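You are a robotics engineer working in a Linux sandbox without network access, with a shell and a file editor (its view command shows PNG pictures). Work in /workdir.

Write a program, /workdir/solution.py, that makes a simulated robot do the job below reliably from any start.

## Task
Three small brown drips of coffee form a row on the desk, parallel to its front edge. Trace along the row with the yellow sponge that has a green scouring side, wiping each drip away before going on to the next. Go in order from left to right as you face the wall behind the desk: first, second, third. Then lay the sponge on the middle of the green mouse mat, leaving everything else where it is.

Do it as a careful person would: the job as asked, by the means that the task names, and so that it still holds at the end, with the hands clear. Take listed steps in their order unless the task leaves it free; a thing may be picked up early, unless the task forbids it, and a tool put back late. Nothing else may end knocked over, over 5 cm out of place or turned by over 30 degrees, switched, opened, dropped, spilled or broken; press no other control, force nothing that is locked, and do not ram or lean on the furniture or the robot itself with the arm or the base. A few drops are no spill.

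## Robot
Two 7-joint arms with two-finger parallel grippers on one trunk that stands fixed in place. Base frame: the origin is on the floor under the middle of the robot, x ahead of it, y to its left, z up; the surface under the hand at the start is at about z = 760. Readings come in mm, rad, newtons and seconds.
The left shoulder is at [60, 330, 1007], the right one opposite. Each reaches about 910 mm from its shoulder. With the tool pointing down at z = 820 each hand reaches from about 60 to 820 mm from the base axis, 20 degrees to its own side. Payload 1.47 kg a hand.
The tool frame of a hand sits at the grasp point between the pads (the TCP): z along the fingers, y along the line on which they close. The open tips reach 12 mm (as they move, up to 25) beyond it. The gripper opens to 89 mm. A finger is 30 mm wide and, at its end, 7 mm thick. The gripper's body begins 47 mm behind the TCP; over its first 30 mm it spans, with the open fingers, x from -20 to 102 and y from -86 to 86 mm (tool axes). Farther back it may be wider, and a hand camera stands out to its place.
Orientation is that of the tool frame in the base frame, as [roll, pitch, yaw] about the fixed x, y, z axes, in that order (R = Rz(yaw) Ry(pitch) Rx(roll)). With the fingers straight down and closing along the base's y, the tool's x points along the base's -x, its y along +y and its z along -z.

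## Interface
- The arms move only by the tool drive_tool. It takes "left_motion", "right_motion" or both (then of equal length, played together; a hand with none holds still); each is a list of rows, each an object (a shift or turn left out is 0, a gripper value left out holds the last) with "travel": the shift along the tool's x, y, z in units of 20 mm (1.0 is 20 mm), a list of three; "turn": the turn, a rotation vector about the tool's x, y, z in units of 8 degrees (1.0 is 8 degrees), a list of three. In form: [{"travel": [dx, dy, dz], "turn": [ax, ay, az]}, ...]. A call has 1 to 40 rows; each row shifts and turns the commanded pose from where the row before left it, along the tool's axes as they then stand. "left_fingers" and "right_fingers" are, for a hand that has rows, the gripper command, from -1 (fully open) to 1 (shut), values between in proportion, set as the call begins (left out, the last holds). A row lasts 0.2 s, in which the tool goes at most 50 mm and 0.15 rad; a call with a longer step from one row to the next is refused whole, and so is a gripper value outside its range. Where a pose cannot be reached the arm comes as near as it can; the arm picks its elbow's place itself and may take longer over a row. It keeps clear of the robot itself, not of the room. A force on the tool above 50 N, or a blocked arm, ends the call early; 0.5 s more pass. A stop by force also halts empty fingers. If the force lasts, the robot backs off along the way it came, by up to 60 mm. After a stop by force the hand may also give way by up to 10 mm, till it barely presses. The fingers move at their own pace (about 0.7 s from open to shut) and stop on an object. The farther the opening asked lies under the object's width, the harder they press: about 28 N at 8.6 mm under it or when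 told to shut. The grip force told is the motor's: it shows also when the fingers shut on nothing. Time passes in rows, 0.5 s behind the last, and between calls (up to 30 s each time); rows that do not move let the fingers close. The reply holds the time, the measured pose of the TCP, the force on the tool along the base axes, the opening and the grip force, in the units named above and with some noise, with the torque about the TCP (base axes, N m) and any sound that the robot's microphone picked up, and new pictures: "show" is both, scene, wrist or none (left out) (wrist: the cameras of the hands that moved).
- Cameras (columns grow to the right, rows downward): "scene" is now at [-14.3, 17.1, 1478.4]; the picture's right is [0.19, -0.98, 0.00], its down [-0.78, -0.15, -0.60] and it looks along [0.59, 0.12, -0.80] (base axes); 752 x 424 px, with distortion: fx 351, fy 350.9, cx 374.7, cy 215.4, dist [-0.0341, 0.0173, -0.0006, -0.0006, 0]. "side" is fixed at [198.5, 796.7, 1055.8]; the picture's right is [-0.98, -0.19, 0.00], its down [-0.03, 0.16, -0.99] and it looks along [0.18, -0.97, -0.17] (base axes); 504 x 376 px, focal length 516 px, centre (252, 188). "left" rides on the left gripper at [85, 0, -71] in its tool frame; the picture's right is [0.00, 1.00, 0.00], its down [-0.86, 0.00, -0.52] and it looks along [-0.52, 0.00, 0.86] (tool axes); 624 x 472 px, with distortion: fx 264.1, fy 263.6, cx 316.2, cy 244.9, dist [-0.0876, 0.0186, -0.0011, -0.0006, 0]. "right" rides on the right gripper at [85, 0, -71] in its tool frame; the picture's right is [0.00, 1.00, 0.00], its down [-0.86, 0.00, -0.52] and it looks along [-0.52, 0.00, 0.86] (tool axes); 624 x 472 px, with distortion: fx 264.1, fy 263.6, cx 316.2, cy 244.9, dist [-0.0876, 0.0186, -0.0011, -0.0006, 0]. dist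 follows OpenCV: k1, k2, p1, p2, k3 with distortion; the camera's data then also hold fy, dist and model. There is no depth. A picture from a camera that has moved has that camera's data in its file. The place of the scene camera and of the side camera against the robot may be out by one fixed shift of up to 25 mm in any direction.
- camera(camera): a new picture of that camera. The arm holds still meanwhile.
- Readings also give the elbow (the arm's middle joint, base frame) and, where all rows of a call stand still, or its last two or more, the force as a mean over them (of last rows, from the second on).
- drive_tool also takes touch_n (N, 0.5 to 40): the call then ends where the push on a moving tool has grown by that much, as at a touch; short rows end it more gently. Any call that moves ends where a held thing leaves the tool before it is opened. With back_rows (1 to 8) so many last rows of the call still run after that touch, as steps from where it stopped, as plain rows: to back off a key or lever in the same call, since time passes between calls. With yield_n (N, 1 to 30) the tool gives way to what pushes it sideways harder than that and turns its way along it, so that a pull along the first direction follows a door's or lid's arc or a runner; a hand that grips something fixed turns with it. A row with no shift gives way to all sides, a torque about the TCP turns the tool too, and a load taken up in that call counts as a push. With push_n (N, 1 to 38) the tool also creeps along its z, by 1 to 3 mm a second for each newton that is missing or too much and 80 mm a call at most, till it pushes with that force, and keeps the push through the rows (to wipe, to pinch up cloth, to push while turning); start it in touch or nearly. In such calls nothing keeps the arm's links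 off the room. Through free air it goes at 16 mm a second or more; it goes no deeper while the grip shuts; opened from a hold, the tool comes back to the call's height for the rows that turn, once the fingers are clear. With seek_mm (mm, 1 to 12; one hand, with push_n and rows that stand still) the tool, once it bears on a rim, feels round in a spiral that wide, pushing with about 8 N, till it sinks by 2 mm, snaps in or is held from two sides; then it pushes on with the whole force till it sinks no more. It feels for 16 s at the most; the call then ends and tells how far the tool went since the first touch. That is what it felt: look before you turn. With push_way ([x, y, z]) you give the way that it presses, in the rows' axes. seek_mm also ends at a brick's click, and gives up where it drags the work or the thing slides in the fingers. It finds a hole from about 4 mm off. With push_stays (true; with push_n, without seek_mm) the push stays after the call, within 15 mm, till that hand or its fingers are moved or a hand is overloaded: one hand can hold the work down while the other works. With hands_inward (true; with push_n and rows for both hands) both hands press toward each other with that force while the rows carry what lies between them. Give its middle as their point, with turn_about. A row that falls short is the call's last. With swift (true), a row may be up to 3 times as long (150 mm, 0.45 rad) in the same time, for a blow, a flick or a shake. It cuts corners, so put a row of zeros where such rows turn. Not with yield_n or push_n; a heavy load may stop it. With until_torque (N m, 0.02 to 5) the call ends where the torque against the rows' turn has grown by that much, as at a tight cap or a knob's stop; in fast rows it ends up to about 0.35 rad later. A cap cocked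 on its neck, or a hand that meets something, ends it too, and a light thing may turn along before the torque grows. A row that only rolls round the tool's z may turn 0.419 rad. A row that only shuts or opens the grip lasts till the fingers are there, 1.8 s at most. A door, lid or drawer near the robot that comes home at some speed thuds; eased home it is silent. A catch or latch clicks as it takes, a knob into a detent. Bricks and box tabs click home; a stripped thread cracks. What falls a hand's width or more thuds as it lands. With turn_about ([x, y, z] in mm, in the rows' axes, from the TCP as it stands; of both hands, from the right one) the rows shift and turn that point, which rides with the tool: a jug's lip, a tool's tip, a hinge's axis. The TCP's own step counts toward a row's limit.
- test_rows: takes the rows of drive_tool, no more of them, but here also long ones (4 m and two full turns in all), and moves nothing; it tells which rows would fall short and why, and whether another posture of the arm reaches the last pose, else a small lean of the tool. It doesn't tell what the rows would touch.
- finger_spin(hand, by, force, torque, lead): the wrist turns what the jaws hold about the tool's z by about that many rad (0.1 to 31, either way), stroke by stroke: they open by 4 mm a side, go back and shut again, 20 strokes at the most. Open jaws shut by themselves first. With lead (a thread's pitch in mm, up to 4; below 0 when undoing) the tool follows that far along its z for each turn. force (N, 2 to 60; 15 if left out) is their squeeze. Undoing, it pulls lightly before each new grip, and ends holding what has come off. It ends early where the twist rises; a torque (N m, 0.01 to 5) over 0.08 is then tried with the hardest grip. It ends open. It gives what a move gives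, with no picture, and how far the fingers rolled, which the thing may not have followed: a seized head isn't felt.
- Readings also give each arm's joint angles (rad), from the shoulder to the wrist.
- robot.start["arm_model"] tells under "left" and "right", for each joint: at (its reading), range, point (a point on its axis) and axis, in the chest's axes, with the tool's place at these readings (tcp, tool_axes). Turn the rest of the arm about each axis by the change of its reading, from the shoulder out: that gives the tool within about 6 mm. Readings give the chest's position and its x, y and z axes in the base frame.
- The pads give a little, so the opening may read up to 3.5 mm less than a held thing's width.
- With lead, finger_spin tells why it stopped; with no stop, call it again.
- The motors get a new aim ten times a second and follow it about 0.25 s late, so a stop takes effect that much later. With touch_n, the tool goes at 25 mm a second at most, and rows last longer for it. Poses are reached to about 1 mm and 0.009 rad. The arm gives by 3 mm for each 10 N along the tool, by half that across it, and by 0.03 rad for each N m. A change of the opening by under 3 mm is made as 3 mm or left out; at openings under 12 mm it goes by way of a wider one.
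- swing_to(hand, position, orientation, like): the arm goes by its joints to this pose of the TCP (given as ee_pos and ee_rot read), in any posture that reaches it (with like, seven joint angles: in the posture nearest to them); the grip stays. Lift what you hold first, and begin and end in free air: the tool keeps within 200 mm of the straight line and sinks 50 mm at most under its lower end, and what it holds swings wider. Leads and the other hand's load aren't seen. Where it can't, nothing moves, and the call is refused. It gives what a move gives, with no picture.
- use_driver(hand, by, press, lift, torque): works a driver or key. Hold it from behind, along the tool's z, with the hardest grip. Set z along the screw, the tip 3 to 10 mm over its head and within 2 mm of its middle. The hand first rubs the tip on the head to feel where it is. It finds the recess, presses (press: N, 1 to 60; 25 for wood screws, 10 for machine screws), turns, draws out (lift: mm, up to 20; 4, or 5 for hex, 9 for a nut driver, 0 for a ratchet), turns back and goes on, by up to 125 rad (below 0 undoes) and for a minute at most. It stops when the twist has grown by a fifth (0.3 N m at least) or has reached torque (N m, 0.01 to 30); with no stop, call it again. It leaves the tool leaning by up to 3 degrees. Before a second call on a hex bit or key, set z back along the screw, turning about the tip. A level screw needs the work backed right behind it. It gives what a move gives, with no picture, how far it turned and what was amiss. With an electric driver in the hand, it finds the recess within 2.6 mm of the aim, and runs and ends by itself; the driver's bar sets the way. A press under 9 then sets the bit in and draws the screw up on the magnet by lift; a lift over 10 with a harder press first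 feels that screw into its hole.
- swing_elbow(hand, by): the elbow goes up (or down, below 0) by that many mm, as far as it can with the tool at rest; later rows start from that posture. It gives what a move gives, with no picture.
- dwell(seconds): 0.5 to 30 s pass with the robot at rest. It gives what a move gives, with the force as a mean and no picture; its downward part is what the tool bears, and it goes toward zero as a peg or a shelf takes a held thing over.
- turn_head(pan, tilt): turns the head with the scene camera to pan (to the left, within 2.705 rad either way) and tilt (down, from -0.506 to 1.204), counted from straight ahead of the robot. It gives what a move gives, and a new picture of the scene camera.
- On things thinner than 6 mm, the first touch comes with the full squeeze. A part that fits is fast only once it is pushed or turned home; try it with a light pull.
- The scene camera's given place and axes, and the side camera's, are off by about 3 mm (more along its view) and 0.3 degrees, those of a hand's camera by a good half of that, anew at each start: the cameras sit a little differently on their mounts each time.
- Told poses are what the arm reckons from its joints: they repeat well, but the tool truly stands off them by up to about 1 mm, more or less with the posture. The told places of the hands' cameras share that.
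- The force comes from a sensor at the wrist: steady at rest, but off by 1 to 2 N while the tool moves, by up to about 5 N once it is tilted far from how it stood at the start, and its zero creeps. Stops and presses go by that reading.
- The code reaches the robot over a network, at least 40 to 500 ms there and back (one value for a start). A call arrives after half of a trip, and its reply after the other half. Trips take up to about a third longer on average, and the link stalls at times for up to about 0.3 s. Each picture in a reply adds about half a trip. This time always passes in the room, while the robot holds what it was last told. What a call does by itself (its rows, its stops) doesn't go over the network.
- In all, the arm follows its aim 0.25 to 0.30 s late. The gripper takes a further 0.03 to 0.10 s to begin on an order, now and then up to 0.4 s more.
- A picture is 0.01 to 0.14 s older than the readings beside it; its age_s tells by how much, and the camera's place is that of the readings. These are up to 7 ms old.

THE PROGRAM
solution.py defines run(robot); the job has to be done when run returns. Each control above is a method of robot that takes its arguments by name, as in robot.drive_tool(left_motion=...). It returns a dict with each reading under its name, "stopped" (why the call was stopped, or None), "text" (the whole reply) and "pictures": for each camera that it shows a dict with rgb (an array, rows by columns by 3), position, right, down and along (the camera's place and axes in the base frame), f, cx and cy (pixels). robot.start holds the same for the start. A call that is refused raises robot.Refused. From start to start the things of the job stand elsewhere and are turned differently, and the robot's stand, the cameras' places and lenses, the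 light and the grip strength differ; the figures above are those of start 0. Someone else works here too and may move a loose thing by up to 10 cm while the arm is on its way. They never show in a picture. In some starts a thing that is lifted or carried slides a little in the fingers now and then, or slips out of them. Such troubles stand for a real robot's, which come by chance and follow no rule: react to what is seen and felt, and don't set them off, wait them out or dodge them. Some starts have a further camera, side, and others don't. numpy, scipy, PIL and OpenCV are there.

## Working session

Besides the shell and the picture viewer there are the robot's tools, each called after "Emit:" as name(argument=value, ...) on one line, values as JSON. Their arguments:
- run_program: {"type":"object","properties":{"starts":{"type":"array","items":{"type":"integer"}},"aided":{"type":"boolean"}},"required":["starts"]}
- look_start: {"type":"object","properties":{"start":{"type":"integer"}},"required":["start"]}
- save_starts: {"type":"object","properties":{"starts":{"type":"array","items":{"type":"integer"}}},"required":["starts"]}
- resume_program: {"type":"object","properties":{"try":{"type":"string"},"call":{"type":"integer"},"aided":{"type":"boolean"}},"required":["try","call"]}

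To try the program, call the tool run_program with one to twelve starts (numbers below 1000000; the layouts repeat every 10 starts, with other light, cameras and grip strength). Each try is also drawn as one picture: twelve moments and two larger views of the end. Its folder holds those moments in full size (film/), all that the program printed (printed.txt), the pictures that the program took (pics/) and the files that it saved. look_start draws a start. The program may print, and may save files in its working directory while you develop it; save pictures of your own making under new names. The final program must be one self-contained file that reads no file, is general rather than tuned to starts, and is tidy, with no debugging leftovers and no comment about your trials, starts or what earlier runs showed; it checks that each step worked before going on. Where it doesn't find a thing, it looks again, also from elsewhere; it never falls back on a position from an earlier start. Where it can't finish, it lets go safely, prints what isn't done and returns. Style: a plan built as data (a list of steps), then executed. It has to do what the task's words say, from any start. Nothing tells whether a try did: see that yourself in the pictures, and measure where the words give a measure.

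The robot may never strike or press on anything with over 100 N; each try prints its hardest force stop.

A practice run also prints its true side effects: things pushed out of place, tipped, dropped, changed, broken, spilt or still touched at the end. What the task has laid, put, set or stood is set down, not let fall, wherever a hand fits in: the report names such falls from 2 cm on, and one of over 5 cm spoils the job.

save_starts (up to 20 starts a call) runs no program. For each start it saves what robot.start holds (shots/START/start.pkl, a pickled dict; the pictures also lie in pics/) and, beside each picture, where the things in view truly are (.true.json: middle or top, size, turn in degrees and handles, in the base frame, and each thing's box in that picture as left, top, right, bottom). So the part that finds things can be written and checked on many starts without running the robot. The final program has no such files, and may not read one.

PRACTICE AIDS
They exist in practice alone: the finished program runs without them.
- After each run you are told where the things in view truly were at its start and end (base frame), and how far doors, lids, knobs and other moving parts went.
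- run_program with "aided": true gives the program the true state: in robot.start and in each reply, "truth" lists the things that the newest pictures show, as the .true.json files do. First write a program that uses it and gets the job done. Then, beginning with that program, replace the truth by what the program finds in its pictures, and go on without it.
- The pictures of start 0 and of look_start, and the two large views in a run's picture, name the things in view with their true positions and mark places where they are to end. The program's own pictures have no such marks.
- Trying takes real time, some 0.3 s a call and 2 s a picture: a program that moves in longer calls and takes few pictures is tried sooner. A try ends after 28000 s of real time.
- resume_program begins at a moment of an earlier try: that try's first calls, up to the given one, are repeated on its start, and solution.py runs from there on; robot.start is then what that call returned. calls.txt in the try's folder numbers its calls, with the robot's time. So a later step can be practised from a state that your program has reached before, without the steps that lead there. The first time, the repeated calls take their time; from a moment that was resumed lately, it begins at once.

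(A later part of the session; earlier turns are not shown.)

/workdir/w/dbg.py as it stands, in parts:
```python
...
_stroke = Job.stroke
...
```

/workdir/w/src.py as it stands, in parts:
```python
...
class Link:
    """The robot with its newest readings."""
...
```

```bash
cd /workdir && cat w/src.py
```

```text
"""Wipe a row of three coffee drips with the sponge, left to right, then lay the sponge on the mouse mat.

Lengths are in mm, angles in rad and forces in N. Places are in the robot's base frame.
"""
from collections import namedtuple
from itertools import combinations

import cv2
import numpy as np
from scipy.spatial.transform import Rotation

# The desk and the things on it.
DESK_Z = 760.0
MAT_Z = DESK_Z + 2.0
SPONGE_LENGTH, SPONGE_WIDTH, SPONGE_HEIGHT = 90.0, 60.0, 32.0
SPONGE_TOP_Z = DESK_Z + SPONGE_HEIGHT
COLOURS = {  # hue from, hue to (degrees), least saturation
    "coffee": (8, 37, 0.42),
    "foam": (38, 60, 0.42),
    "mat": (62, 108, 0.55),
    "scourer": (112, 170, 0.25),
}

# The arms.
SHOULDER = np.array([60.0, 330.0, 1007.0])
WRIST_RANGE = (140.0, 640.0)  # comfortable distances from the shoulder to the wrist
WRIST_UP, WRIST_IN = 247.0, 76.0  # the wrist's place behind the TCP and toward the shoulder
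LEANS = np.radians(np.arange(0.0, 25.0, 0.25))
PARKING = np.array([300.0, 560.0, 1060.0])
FULL_OPENING = 89.0
FREE_STEP, CARRY_STEP, WIPE_STEP, FEEL_STEP = 40.0, 25.0, 12.0, 4.0  # travel in a row
TURN_STEP = 0.11

# Heights of the TCP.
LOOK_Z = DESK_Z + 270.0
HOVER_Z = SPONGE_TOP_Z + 140.0
CLEAR_Z = SPONGE_TOP_Z + 45.0
CARRY_Z = SPONGE_TOP_Z + 27.0
GRASP_Z = SPONGE_TOP_Z
LOWEST_Z = DESK_Z + 26.0  # any lower, the finger tips would scrape the desk

GRIP_OPENING = 44.0
LEAST_GRIP_N = 2.5
WIPE_FORCES = (5.0, 6.0, 7.0, 8.0)
LAY_FORCE = 3.0
LAY_TOLERANCE = 15.0
ATTEMPTS = 6

Spot = namedtuple("Spot", "centre yaw")


class Trouble(Exception):
    """A step did not go as planned; it may be tried again."""


def heading(angle):
    return np.array([np.cos(angle), np.sin(angle)])


def bearing(vector):
    return np.arctan2(vector[1], vector[0])


def left_of(vector):
    return np.array([-vector[1], vector[0]])


def distance(a, b):
    return float(np.linalg.norm(np.subtract(a, b)))


def at(place, z):
    return np.array([place[0], place[1], z])


# ---------------------------------------------------------------- seeing

class Patch:
    """An outline on a level plane, with the smallest rectangle around it."""

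    def __init__(self, outline, whole=True, on_desk=True):
        self.outline = outline.astype(np.float32)
        self.whole, self.on_desk = whole, on_desk
        self.area = cv2.contourArea(self.outline)
        corners = cv2.boxPoints(cv2.minAreaRect(self.outline)).astype(float)
        short, long = sorted((corners[1] - corners[0], corners[2] - corners[1]), key=np.linalg.norm)
        self.centre = corners.mean(axis=0)
        self.length, self.width = np.linalg.norm(long), np.linalg.norm(short)
        self.yaw = bearing(long)

    def span(self, direction):
        """The least and the greatest coordinate of the outline along a direction."""
        reach = self.outline @ direction
        return float(reach.min()), float(reach.max())

    def centroid(self):
        moments = cv2.moments(self.outline)
        return np.array([moments["m10"], moments["m01"]]) / moments["m00"]


class View:
    """A white-balanced picture with the geometry of its camera."""

    def __init__(self, picture):
        self.origin = np.asarray(picture["position"], float)
        self.axes = np.array([picture[key] for key in ("right", "down", "along")], float)
        self.dist = np.asarray(picture.get("dist", np.zeros(5)), float)
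        self.lens = np.array([[picture["f"], 0.0, picture["cx"]],
                              [0.0, picture.get("fy", picture["f"]), picture["cy"]],
                              [0.0, 0.0, 1.0]])
        rgb = cv2.GaussianBlur(np.asarray(picture["rgb"], np.float32), (0, 0), 0.8)
        brightness = rgb.max(axis=2)
        pale = (rgb.min(axis=2) >= 0.7 * brightness) & (brightness >= np.median(brightness))
        white = np.median(rgb[pale] if pale.any() else rgb.reshape(-1, 3), axis=0) + 1e-3
        hsv = cv2.cvtColor((rgb / white).astype(np.float32), cv2.COLOR_RGB2HSV)
        self.hue, self.saturation, self.value = cv2.split(hsv)
        self.bare = (self.saturation < 0.3) & (self.value > 0.4)

    def mask(self, colour):
        low, high, saturation = COLOURS[colour]
        hit = ((self.hue >= low) & (self.hue <= high) & (self.saturation >= saturation)
               & (self.saturation * self.value > 0.05))
        return cv2.morphologyEx(hit.astype(np.uint8), cv2.MORPH_OPEN, np.ones((3, 3), np.uint8))

    def to_plane(self, pixels, z):
        """Where the rays through these pixels meet the level plane at height z."""
        flat = cv2.undistortPoints(np.asarray(pixels, float).reshape(-1, 1, 2), self.lens, self.dist)[:, 0]
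        rays = np.column_stack([flat, np.ones(len(flat))]) @ self.axes
        reach = (z - self.origin[2]) / np.minimum(rays[:, 2], -1e-3)
        return self.origin[:2] + rays[:, :2] * reach[:, None]

    def shows_bare_desk(self, places):
        """For each place, whether it is in plain sight and has the desk's own colour."""
        local = (np.column_stack([places, np.full(len(places), DESK_Z)]) - self.origin) @ self.axes.T
        pixels = cv2.projectPoints(local, np.zeros(3), np.zeros(3), self.lens, self.dist)[0][:, 0]
        pixels = np.round(pixels).astype(int)
        inside = (local[:, 2] > 0) & np.all((pixels >= 0) & (pixels < self.bare.shape[::-1]), axis=1)
        shown = np.zeros(len(places), bool)
        shown[inside] = self.bare[pixels[inside, 1], pixels[inside, 0]]
        return shown

    def patches(self, colour, z, least_area):
        """The patches of a colour, taken to lie at height z, the largest first."""
        mask = cv2.morphologyEx(self.mask(colour), cv2.MORPH_CLOSE, np.ones((5, 5), np.uint8))
        rows, columns = mask.shape
        found = []
        for contour in cv2.findContours(mask, cv2.RETR_EXTERNAL, cv2.CHAIN_APPROX_NONE)[0]:
            outline = self.to_plane(contour, z)
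            if cv2.contourArea(outline.astype(np.float32)) < least_area:
                continue
            x, y, w, h = cv2.boundingRect(contour)
            whole = x > 0 and y > 0 and x + w < columns and y + h < rows
            inner = cv2.drawContours(np.zeros_like(mask), [contour], 0, 1, cv2.FILLED)
            rim = cv2.dilate(inner, np.ones((11, 11), np.uint8)) > cv2.dilate(inner, np.ones((5, 5), np.uint8))
            found.append(Patch(outline, whole, on_desk=rim.any() and self.bare[rim].mean() > 0.6))
        return sorted(found, key=lambda patch: -patch.area)


class Row:
    """Three drips, from left to right for someone who faces the wall."""

    def __init__(self, patches):
        self.drips = sorted(patches, key=lambda patch: -patch.centre[1])
        first, second, third = (drip.centre for drip in self.drips)
        self.centre = (first + second + third) / 3
        self.along = heading(bearing(third - first))
        self.inward = left_of(self.along)
        self.yaw = bearing(self.inward)
        self.crookedness = abs((second - first) @ self.inward)
        self.gaps = distance(first, second), distance(second, third)

    def place(self, along, inward):
        return along * self.along + inward * self.inward

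    def stroke(self, index):
        """Where the sponge's middle starts and ends to wipe a drip, short of the next one."""
        near, far = self.drips[index].span(self.along)
        line = np.mean(self.drips[index].span(self.inward))
        end = min([far + 12.0] + [drip.span(self.along)[0] - SPONGE_WIDTH / 2 - 15.0
                                  for drip in self.drips[index + 1:]])
        return self.place(near - SPONGE_WIDTH / 2 - 10.0, line), self.place(end, line)

    def detour(self, origin, index):
        """Waypoints from origin toward a drip that pass beside the later drips, not over them."""
        if index + 1 == len(self.drips):
            return []
        begin = self.drips[index + 1].span(self.along)[0] - SPONGE_WIDTH / 2
        end = self.drips[-1].span(self.along)[1] + SPONGE_LENGTH / 2
        along, line = origin @ self.along, self.centre @ self.inward
        if along <= begin:
            return []
        in_front = along < end and origin @ self.inward < line - SPONGE_WIDTH / 2
        lane = line + (-1 if in_front else 1) * (SPONGE_LENGTH / 2 + max(drip.length for drip in self.drips) / 2)
        return [self.place(min(along, end), lane), self.place(begin, lane)]


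class Mat:
    """The mouse mat, placed by its front edge, which stays in sight when things lie on it."""

    def __init__(self, patches):
        shape = Patch(np.vstack([patch.outline for patch in patches]), all(patch.whole for patch in patches))
        self.whole, self.centre = shape.whole, shape.centre
        self.yaw = (shape.yaw + np.pi / 4) % (np.pi / 2) - np.pi / 4
        self.inward = heading(self.yaw)
        (front, back), (right, left) = shape.span(self.inward), shape.span(left_of(self.inward))
        self.front = front * self.inward + (left + right) / 2 * left_of(self.inward)
        self.width, self.depth = left - right, back - front
        self.inset = (patches[0].centroid() - self.front) @ self.inward  # to the middle of the uncovered part


def find_sponge(view):
    """The sponge's top face, whichever side is up."""
    def misfit(patch):
        return max(abs(patch.length - SPONGE_LENGTH), abs(patch.width - SPONGE_WIDTH))

    for colour in ("scourer", "foam"):
        fits = [patch for patch in view.patches(colour, SPONGE_TOP_Z, 3000.0)
                if patch.whole and misfit(patch) < 16.0 and patch.area > 0.78 * patch.length * patch.width]
        if fits:
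            return min(fits, key=misfit)
    return None


def find_row(view):
    drips = [patch for patch in view.patches("coffee", DESK_Z, 600.0)
             if patch.whole and patch.on_desk and patch.width > 25.0 and patch.length < 100.0]
    rows = [row for row in map(Row, combinations(drips, 3))
            if row.crookedness < 25.0 and abs(row.yaw) < 0.6 and max(row.gaps) < min(2 * min(row.gaps), 300.0)]
    return min(rows, key=lambda row: row.crookedness, default=None)


def find_mat(view):
    patches = view.patches("mat", MAT_Z, 1500.0)
    if not patches:
        return None
    mat = Mat([patch for patch in patches if distance(patch.centre, patches[0].centre) < 220.0])
    return mat if mat.whole and 150.0 < mat.width < 400.0 and 60.0 < mat.depth < 320.0 else None


def inspect_drip(views, drip):
    """The coffee that the views show at a drip's place, and the share of that place that they show clean."""
    specks = []
    for view in views:
        sponge = cv2.dilate(view.mask("foam") | view.mask("scourer"), np.ones((13, 13), np.uint8))
        rows, columns = np.nonzero(view.mask("coffee") > sponge)
        if len(rows):
            places = view.to_plane(np.column_stack([columns, rows]), DESK_Z)
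            specks.extend(places[np.linalg.norm(places - drip.centre, axis=1) < drip.length / 2 + 25.0])
    samples = np.vstack([drip.centre + share * (drip.outline - drip.centre) for share in (0.2, 0.4, 0.6, 0.8, 1.0)])
    clean = np.any([view.shows_bare_desk(samples) for view in views], axis=0)
    return np.array(specks), clean.mean()


# ---------------------------------------------------------------- moving

class Link:
    """The robot with its newest readings."""

    def __init__(self, robot):
        self.robot, self.readings = robot, robot.start

    def call(self, control, **arguments):
        try:
            self.readings = getattr(self.robot, control)(**arguments)
        except self.robot.Refused as refusal:
            raise Trouble(f"{control} was refused: {refusal}") from refusal
        return self.readings


class Hand:
    """One arm, moved by the place of its TCP and its yaw. At yaw 0 its camera is on the robot's side."""

    DOWN = Rotation.from_matrix(np.diag([-1.0, 1.0, -1.0]))

    def __init__(self, link, side):
        self.link, self.side = link, side
        self.sign = 1.0 if side == "left" else -1.0
        self.shoulder = SHOULDER * [1.0, self.sign, 1.0]
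        self.parking = PARKING * [1.0, self.sign, 1.0]

    def reading(self, name):
        return self.link.readings[f"{self.side}_{name}"]

    @property
    def position(self):
        return np.array(self.reading("ee_pos"), float)

    @property
    def rotation(self):
        return Rotation.from_euler("xyz", self.reading("ee_rot"))

    @property
    def yaw(self):
        """Counted within the turn that the wrist has room for."""
        middle = self.sign * np.pi / 2
        return middle + (bearing(self.rotation.apply([-1.0, 0.0, 0.0])) - middle + np.pi) % (2 * np.pi) - np.pi

    @property
    def holding(self):
        return (self.reading("grip_force") > LEAST_GRIP_N
                and GRIP_OPENING - 6.0 < self.reading("gripper_width") < SPONGE_WIDTH)

    def azimuth(self, place):
        return bearing(place[:2] - self.shoulder[:2])

    def wrist_distance(self, point, lean=0.0):
        out = distance(point[:2], self.shoulder[:2]) - WRIST_IN * np.cos(lean) - WRIST_UP * np.sin(lean)
        up = point[2] - self.shoulder[2] + WRIST_UP * np.cos(lean) - WRIST_IN * np.sin(lean)
        return np.hypot(out, up)

    def lean(self, point):
        """The least outward lean of the fingers that brings a point within reach."""
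        return LEANS[np.argmin(np.maximum(self.wrist_distance(point, LEANS), WRIST_RANGE[1]))]

    def orientation(self, point, yaw):
        axis = at(-left_of(heading(self.azimuth(point))), 0.0)
        return Rotation.from_rotvec(axis * self.lean(point)) * Rotation.from_euler("z", yaw) * self.DOWN

    def grasp_yaw(self, patch):
        """The nearest yaw that closes the fingers across a patch and that the wrist has room for."""
        yaws = patch.yaw + np.pi * np.arange(-3, 4)
        turns = self.sign * (yaws - self.azimuth(patch.centre))
        return min(yaws[(turns > 0.2) & (turns < np.pi + 0.4)], key=lambda yaw: abs(yaw - self.yaw))

    def rows_through(self, points, yaw, step):
        """Rows along straight lines through the points; the turn to yaw is made on the first line."""
        position, rotation, begin_yaw = self.position, self.rotation, self.yaw
        yaw = begin_yaw if yaw is None else yaw
        rows = []
        for point in points:
            begin = position
            turn = max(abs(yaw - begin_yaw), (rotation.inv() * self.orientation(point, yaw)).magnitude())
            count = int(max(distance(point, begin) / step, turn / TURN_STEP)) + 1
            for share in np.arange(1, count + 1) / count:
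                goal = begin + share * (point - begin)
                aim = self.orientation(goal, begin_yaw + share * (yaw - begin_yaw))
                shift, twist = rotation.inv().apply(goal - position), (rotation.inv() * aim).as_rotvec()
                parts = int(np.linalg.norm(twist) / 0.145) + 1
                for part in range(parts):
                    travel = Rotation.from_rotvec(-twist * part / parts).apply(shift / parts)
                    rows.append({"travel": (travel / 20.0).tolist(), "turn": (np.degrees(twist) / parts / 8.0).tolist()})
                position, rotation = goal, aim
            begin_yaw = yaw
        return rows

    def drive(self, rows, look=False, **options):
        """Play rows and tell why they were stopped, if they were."""
        for first in range(0, len(rows), 40):
            show = {"show": "wrist"} if look and first + 40 >= len(rows) else {}
            reply = self.link.call("drive_tool", **{f"{self.side}_motion": rows[first:first + 40]}, **show, **options)
            if reply["stopped"]:
                return reply["stopped"]
        return None

    def move(self, points, yaw=None, step=FREE_STEP, look=False, **options):
        """Go through the points and check the arrival. With look, return the view from the last one."""
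        stopped = self.drive(self.rows_through(points, yaw, step) + [{}], look, **options)
        if stopped:
            raise Trouble(f"the {self.side} hand was {stopped}")
        axes = 2 if "push_n" in options else 3
        if distance(self.position[:axes], points[-1][:axes]) > 10.0:
            raise Trouble(f"the {self.side} hand fell short of {np.round(points[-1])}")
        return View(self.link.readings["pictures"][self.side]) if look else None

    def rise(self, z):
        if self.position[2] < z - 5.0:
            self.move([at(self.position, z)], step=CARRY_STEP)

    def set_opening(self, opening):
        self.drive([{}] * 4, **{f"{self.side}_fingers": 1.0 - 2.0 * opening / FULL_OPENING})

    def park(self):
        if distance(self.position, self.parking) > 20.0:
            self.rise(HOVER_Z)
            self.move([self.parking], self.azimuth(self.parking) + self.sign * 0.3)

    def look_at(self, place, z):
        """The view of a place from height z, with the fingers out of its way."""
        self.rise(HOVER_Z)
        spot = at(place - [0.25 * (z - DESK_Z), 0.0], z)
        spot[0] = max(spot[0], PARKING[0])
        return self.move([spot], self.sign * max(0.0, self.sign * self.azimuth(spot) + 0.2), look=True)

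    def press_down(self, force):
        """Lower the held sponge till it bears on what is below. Return whether it does."""
        self.drive(self.rows_through([at(self.position, LOWEST_Z)], None, FEEL_STEP), touch_n=2.0)
        for _ in range(3):
            if not self.holding or self.position[2] < LOWEST_Z + 2.0:
                break
            self.drive([{}] * 5, push_n=force)
            if self.reading("contact_force")[2] > 0.5 * force:
                return self.holding
        return False

    def let_go(self):
        """Set down whatever is held, open the fingers and draw them clear."""
        if self.holding and self.reading("contact_force")[2] < 0.5 * LAY_FORCE:
            self.press_down(LAY_FORCE)
        if self.reading("gripper_width") < FULL_OPENING - 5.0:
            self.set_opening(SPONGE_WIDTH + 4.0)
            self.set_opening(FULL_OPENING)
        self.rise(CLEAR_Z)


# ---------------------------------------------------------------- the job

class Job:
    """What is known of the desk, and the steps that the plan is made of."""

    def __init__(self, robot):
        self.link = Link(robot)
        self.hands = [Hand(self.link, side) for side in ("right", "left")]
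        self.hand = self.hands[0]
        self.row = self.mat = None
        self.sponge = None  # where the sponge was last seen or let go
        self.mat_width = self.mat_inset = None
        self.overhang = None  # while the sponge bears on the desk: the offset of its middle from the TCP

    def overviews(self):
        """Views of the desk, from the head and then from each hand in turn."""
        self.park_hands()
        for pan in (0.0, -0.5, 0.5):
            yield View(self.link.call("turn_head", pan=pan, tilt=0.95)["pictures"]["scene"])
        for hand in self.hands:
            for place in ((400.0, 250.0), (400.0, -50.0), (650.0, 50.0)):
                yield hand.look_at(np.array(place) * [1.0, hand.sign], LOOK_Z + 100.0)
            hand.park()

    def search(self, **finders):
        """Look the desk over till each finder has found its thing."""
        found = {}
        for view in self.overviews():
            for name, finder in finders.items():
                found[name] = found.get(name) or finder(view)
            if all(found.values()):
                self.use(self.hand)
                return list(found.values())
        raise Trouble("cannot see the " + " or the ".join(name for name in found if not found[name]))

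    def measure(self, name, finder, place):
        """Find a thing in a close view that is aimed at it; look again from elsewhere where that fails."""
        for shift, z in (((0, 0), LOOK_Z), ((0, 0), LOOK_Z + 40), ((-40, 30), LOOK_Z + 80), ((0, 0), LOOK_Z + 20)):
            thing = finder(self.hand.look_at(place + shift, z))
            if thing and distance(thing.centre, place) < 50.0:
                return thing
            if thing or shift != (0, 0):
                place = (thing or self.search(**{name: finder})[0]).centre
        raise Trouble(f"cannot get a close view of the {name}")

    def use(self, hand):
        for other in self.hands:
            if other is not hand:
                other.park()
        self.hand = hand

    def choose_hand(self):
        """Take the hand that best reaches the sponge, the row and the mat; over the mat it may lean."""
        def strain(hand):
            near, far = WRIST_RANGE
            sponge, start, end, mat = (hand.wrist_distance(at(place, GRASP_Z)) for place in (
                self.sponge.centre, self.row.stroke(0)[0], self.row.stroke(2)[1], self.mat_middle()))
            return max(sponge - far, start - far, end - far, mat - far - 30.0) + 10.0 * max(near - sponge, 0.0)

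        self.use(min(self.hands, key=strain))

    def mat_middle(self):
        return self.mat.front + self.mat_inset * self.mat.inward

    def find_whole_mat(self, view):
        mat = find_mat(view)
        return mat if mat and abs(mat.width - self.mat_width) < 0.08 * self.mat_width else None

    def carry(self, places, yaw, look=False):
        """Carry the sponge through the places, a little above the desk."""
        hand = self.hand
        self.overhang = None
        hand.rise(CARRY_Z)
        points = [at(place, CARRY_Z + 50.0 * np.sin(hand.lean(at(place, CARRY_Z)))) for place in places]
        view = hand.move(points, yaw, CARRY_STEP, look)
        if not hand.holding:
            raise Trouble("the sponge is no longer in the fingers")
        return view

    def stroke(self, places, force):
        """Wipe through the places, check how the sponge sits, and return the view from the end."""
        hand = self.hand
        points = [at(place - self.overhang, hand.position[2]) for place in places]
        view = hand.move(points, self.row.yaw, WIPE_STEP, look=True, push_n=force)
        foam = view.patches("foam", DESK_Z, 200.0)
        if not hand.holding or not foam or hand.position[2] < LOWEST_Z:
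            raise Trouble("the sponge has shifted too far in the fingers")
        inward = heading(hand.yaw)
        overhang = foam[0].span(inward)[0] + SPONGE_LENGTH / 2 - hand.position[:2] @ inward
        if abs(overhang) > 20.0:
            raise Trouble("the sponge has shifted too far in the fingers")
        self.overhang = overhang * inward
        return view

    def recover(self):
        """Leave the sponge lying safely, with the fingers open and clear of it."""
        self.overhang = None
        if self.hand.reading("gripper_width") < FULL_OPENING - 5.0:
            self.sponge = Spot(self.hand.position[:2], self.hand.yaw)
        self.hand.let_go()

    # The steps of the plan.

    def park_hands(self):
        for hand in sorted(self.hands, key=lambda hand: hand is not self.hand):
            hand.park()

    def survey(self):
        self.sponge, self.row, self.mat = self.search(sponge=find_sponge, drips=find_row, mat=find_mat)

    def measure_mat(self):
        self.mat = self.measure("mat", find_mat, self.mat.centre)
        self.mat_width, self.mat_inset = self.mat.width, self.mat.inset

    def measure_drips(self):
        self.row = self.measure("drips", find_row, self.row.centre)

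    def take_sponge(self):
        """Close in on the sponge, looking anew at each height, and grip it across its width."""
        if self.hand.holding:
            return
        heights, level = (HOVER_Z, CLEAR_Z, GRASP_Z), 0
        for _ in range(12):
            if level == 0:
                self.hand.rise(HOVER_Z)
                self.choose_hand()
            hand, aim = self.hand, self.sponge
            guard = {"touch_n": 4.0, "step": 10.0} if level == 2 else {}
            sponge = find_sponge(hand.move([at(aim.centre, heights[level])], hand.grasp_yaw(aim), look=True, **guard))
            if sponge is None:
                hand.rise(HOVER_Z)
                self.sponge = self.measure("sponge", find_sponge, aim.centre)
                level = 0
                continue
            self.sponge = sponge
            in_line = (distance(sponge.centre, hand.position[:2]) < (25.0, 10.0, 8.0)[level]
                       and abs(hand.grasp_yaw(sponge) - hand.yaw) < (0.35, 0.17, 0.14)[level])
            if in_line and level == 2:
                hand.set_opening(GRIP_OPENING)
                if not hand.holding:
                    raise Trouble("the fingers did not get hold of the sponge")
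                return
            level = level + 1 if in_line else 0
        raise Trouble("could not line the fingers up with the sponge")

    def wipe(self, index):
        """Wipe over a drip and back, till the views from both ends of the stroke show its place clean."""
        start, end = self.row.stroke(index)
        self.take_sponge()
        if self.overhang is None:
            self.carry(self.row.detour(self.hand.position[:2], index) + [start], self.row.yaw)
            if not self.hand.press_down(WIPE_FORCES[0]):
                raise Trouble("the sponge does not bear on the desk")
            self.overhang = np.zeros(2)
            self.stroke([start], WIPE_FORCES[0])
        shift = np.zeros(2)
        for force in WIPE_FORCES:
            views = [self.stroke([start + shift, end + shift], force), self.stroke([start + shift], force)]
            specks, clean_share = inspect_drip(views, self.row.drips[index])
            if len(specks) == 0 and clean_share > 0.9:
                return
            if len(specks):
                aside = (specks - start) @ self.row.inward
                shift = np.clip((aside.min() + aside.max()) / 2, -20.0, 20.0) * self.row.inward
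        raise Trouble("the drip's place does not look clean")

    def lay_sponge(self):
        """Set the sponge down on the middle of the mat, and check from above that it lies there."""
        if not self.hand.holding:
            self.mat = self.measure("mat", self.find_whole_mat, self.mat.centre)
            self.take_sponge()
        hand = self.hand
        yaw = hand.sign * max(hand.sign * self.mat.yaw, hand.sign * hand.azimuth(self.mat_middle()) + 0.2)
        mat = self.find_whole_mat(self.carry([self.mat_middle() - 60.0 * self.mat.inward], yaw, look=True))
        if mat is None:
            raise Trouble("the mat is not where it was")
        self.mat = mat
        middle = self.mat_middle()
        tipping = 35.0 * np.sin(hand.lean(at(middle, CARRY_Z))) * heading(hand.azimuth(middle))
        self.carry([middle - tipping], yaw)
        if not hand.press_down(LAY_FORCE):
            raise Trouble("the sponge does not bear on the mat")
        self.recover()
        self.mat = self.measure("mat", self.find_whole_mat, middle)
        self.sponge = self.measure("sponge", find_sponge, middle)
        miss = distance(self.sponge.centre, self.mat_middle())
        if miss > LAY_TOLERANCE:
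            raise Trouble(f"the sponge lies {miss:.0f} mm from the middle of the mat")


Step = namedtuple("Step", "name action arguments", defaults=[()])

PLAN = [
    Step("find the sponge, the drips and the mouse mat", Job.survey),
    Step("measure the mouse mat", Job.measure_mat),
    Step("measure the drips", Job.measure_drips),
    Step("take the sponge", Job.take_sponge),
    Step("wipe the first drip away", Job.wipe, (0,)),
    Step("wipe the second drip away", Job.wipe, (1,)),
    Step("wipe the third drip away", Job.wipe, (2,)),
    Step("lay the sponge on the middle of the mouse mat", Job.lay_sponge),
    Step("move the hands clear", Job.park_hands),
]


def carry_out(job, step):
    """Try a step till it has worked, letting go safely between the attempts. Return whether it has."""
    for attempt in range(ATTEMPTS):
        try:
            if attempt:
                job.recover()
            step.action(job, *step.arguments)
            return True
        except Trouble as trouble:
            print(f"Trouble at '{step.name}': {trouble}")
    return False


def run(robot):
    job = Job(robot)
    for number, step in enumerate(PLAN):
        if carry_out(job, step):
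            print(f"Done: {step.name}")
            continue
        try:
            job.recover()
            job.park_hands()
        except Trouble as trouble:
            print(f"The hands could not be moved clear: {trouble}")
        print("Not done: " + "; ".join(left.name for left in PLAN[number:]))
        return
```

```bash
cd /workdir && cat w/dbg.py && ls runs && cat w/geo.py
```

```text
# ---- development logging (not part of the final program)
_call = Link.call
def _logged(self, control, **a):
    r = _call(self, control, **a)
    h = 'left' if 'left_motion' in a else 'right'
    o = {k: (round(v, 2) if isinstance(v, float) else v) for k, v in a.items() if not k.endswith('_motion')}
    print(f"  [{r['time']:.1f}] {control[:5]} {h[0]} n={len(a.get(h + '_motion', []))} {o} p={r[h + '_ee_pos']} r={r[h + '_ee_rot']} F={r[h + '_contact_force']} w={r[h + '_gripper_width']} g={r[h + '_grip_force']} j4,7={r[h + '_joint angles'][3]},{r[h + '_joint angles'][6]} {r['stopped'] or ''}",
          *[l for l in r['text'].split('\n') if 'sound' in l or 'heard' in l or 'short' in l or 'reach' in l])
    return r
Link.call = _logged
def _wrap(f, fmt):
    def g(*a):
        r = f(*a); print('     ', f.__name__, fmt(r) if r is not None else None); return r
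    return g
find_sponge = _wrap(find_sponge, lambda s: f'{s.centre.round(1)} yaw {np.degrees(s.yaw):.1f} {s.length:.0f}x{s.width:.0f}')
find_row = _wrap(find_row, lambda r: [(d.centre.round(1).tolist(), round(float(d.length))) for d in r.drips])
find_mat = _wrap(find_mat, lambda m: f'front {m.front.round(1)} yaw {np.degrees(m.yaw):.1f} {m.width:.0f}x{m.depth:.0f} inset {m.inset:.0f}')
inspect_drip = _wrap(inspect_drip, lambda r: f'specks {len(r[0])} clean {r[1]:.2f}')
_stroke = Job.stroke
def _st(self, *a):
    v = _stroke(self, *a); print('      overhang', self.overhang.round(1)); return v
Job.stroke = _st
002_start9
003_start3
004_start3
005_start3
006_start3
008_start7
008_start8
008_start9
import numpy as np, cv2, pickle
def load(s): return pickle.load(open(f'/workdir/shots/{s}/start.pkl','rb'))
def project(p,P):
    d=np.asarray(P,float)-p['position']
    z=d@p['along']; x=d@p['right']/z; y=d@p['down']/z
    k1,k2,p1,p2,k3=p.get('dist',[0]*5)
    r2=x*x+y*y; g=1+k1*r2+k2*r2*r2+k3*r2**3
    xd=x*g+2*p1*x*y+p2*(r2+2*x*x); yd=y*g+p1*(r2+2*y*y)+2*p2*x*y
    return np.stack([p['f']*xd+p['cx'],p.get('fy',p['f'])*yd+p['cy']],-1)
def ortho(p,z,x0=100,x1=900,y0=-550,y1=450,res=1.0):
    xs=np.arange(x1,x0,-res); ys=np.arange(y1,y0,-res)
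    X,Y=np.meshgrid(xs,ys,indexing='ij')
    uv=project(p,np.stack([X,Y,np.full_like(X,z)],-1)).astype(np.float32)
    return cv2.remap(p['rgb'],uv[...,0],uv[...,1],cv2.INTER_CUBIC)
import json, glob, os
def pic(path):
    path=path.replace('.png','')
    p=json.load(open(path+'.json'))
    for k in ('position','right','down','along'): p[k]=np.array(p[k],float)
    p['rgb']=cv2.imread(path+'.png')[:,:,::-1].copy()
    return p
def grid(ims,n,out,labels=None):
    h=max(i.shape[0] for i in ims); w=max(i.shape[1] for i in ims)
    cells=[]
    for k,i in enumerate(ims):
        c=np.zeros((h,w,3),np.uint8); c[:i.shape[0],:i.shape[1]]=i if i.ndim==3 else i[...,None]
        if labels: cv2.putText(c,str(labels[k]),(5,20),0,0.6,(255,255,0),2)
        cells.append(c)
    while len(cells)%n: cells.append(np.zeros((h,w,3),np.uint8))
    cv2.imwrite(out,np.vstack([np.hstack(cells[i:i+n]) for i in range(0,len(cells),n)])[:,:,::-1])
```

```bash
cd /workdir && python - <<'E'
s=open('w/dbg.py').read()
s=s.replace("_call = Link.call\n","_call = Link.call\n_print = print\ndef _log(*a):\n    with open('log.txt','a') as f: _print(*a, file=f)\ndef print(*a):\n    _log(*a)\n    if not str(a[0]).startswith('Done'): _print(*a)\n")
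s=s.replace('    print(f"  [{r','    _log(f"  [{r').replace("r = f(*a); print(","r = f(*a); _log(").replace("v = _stroke(self, *a); print(","v = _stroke(self, *a); _log(")
open('w/dbg.py','w').write(s)
E
cat w/src.py w/dbg.py > solution.py && python -c "import solution" && tail -30 solution.py
```

```text
# ---- development logging (not part of the final program)
_call = Link.call
_print = print
def _log(*a):
    with open('log.txt','a') as f: _print(*a, file=f)
def print(*a):
    _log(*a)
    if not str(a[0]).startswith('Done'): _print(*a)
def _logged(self, control, **a):
    r = _call(self, control, **a)
    h = 'left' if 'left_motion' in a else 'right'
    o = {k: (round(v, 2) if isinstance(v, float) else v) for k, v in a.items() if not k.endswith('_motion')}
    _log(f"  [{r['time']:.1f}] {control[:5]} {h[0]} n={len(a.get(h + '_motion', []))} {o} p={r[h + '_ee_pos']} r={r[h + '_ee_rot']} F={r[h + '_contact_force']} w={r[h + '_gripper_width']} g={r[h + '_grip_force']} j4,7={r[h + '_joint angles'][3]},{r[h + '_joint angles'][6]} {r['stopped'] or ''}",
          *[l for l in r['text'].split('\n') if 'sound' in l or 'heard' in l or 'short' in l or 'reach' in l])
    return r
Link.call = _logged
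def _wrap(f, fmt):
    def g(*a):
        r = f(*a); _log('     ', f.__name__, fmt(r) if r is not None else None); return r
    return g
find_sponge = _wrap(find_sponge, lambda s: f'{s.centre.round(1)} yaw {np.degrees(s.yaw):.1f} {s.length:.0f}x{s.width:.0f}')
find_row = _wrap(find_row, lambda r: [(d.centre.round(1).tolist(), round(float(d.length))) for d in r.drips])
find_mat = _wrap(find_mat, lambda m: f'front {m.front.round(1)} yaw {np.degrees(m.yaw):.1f} {m.width:.0f}x{m.depth:.0f} inset {m.inset:.0f}')
inspect_drip = _wrap(inspect_drip, lambda r: f'specks {len(r[0])} clean {r[1]:.2f}')
_stroke = Job.stroke
def _st(self, *a):
    v = _stroke(self, *a); _log('      overhang', self.overhang.round(1)); return v
Job.stroke = _st
```

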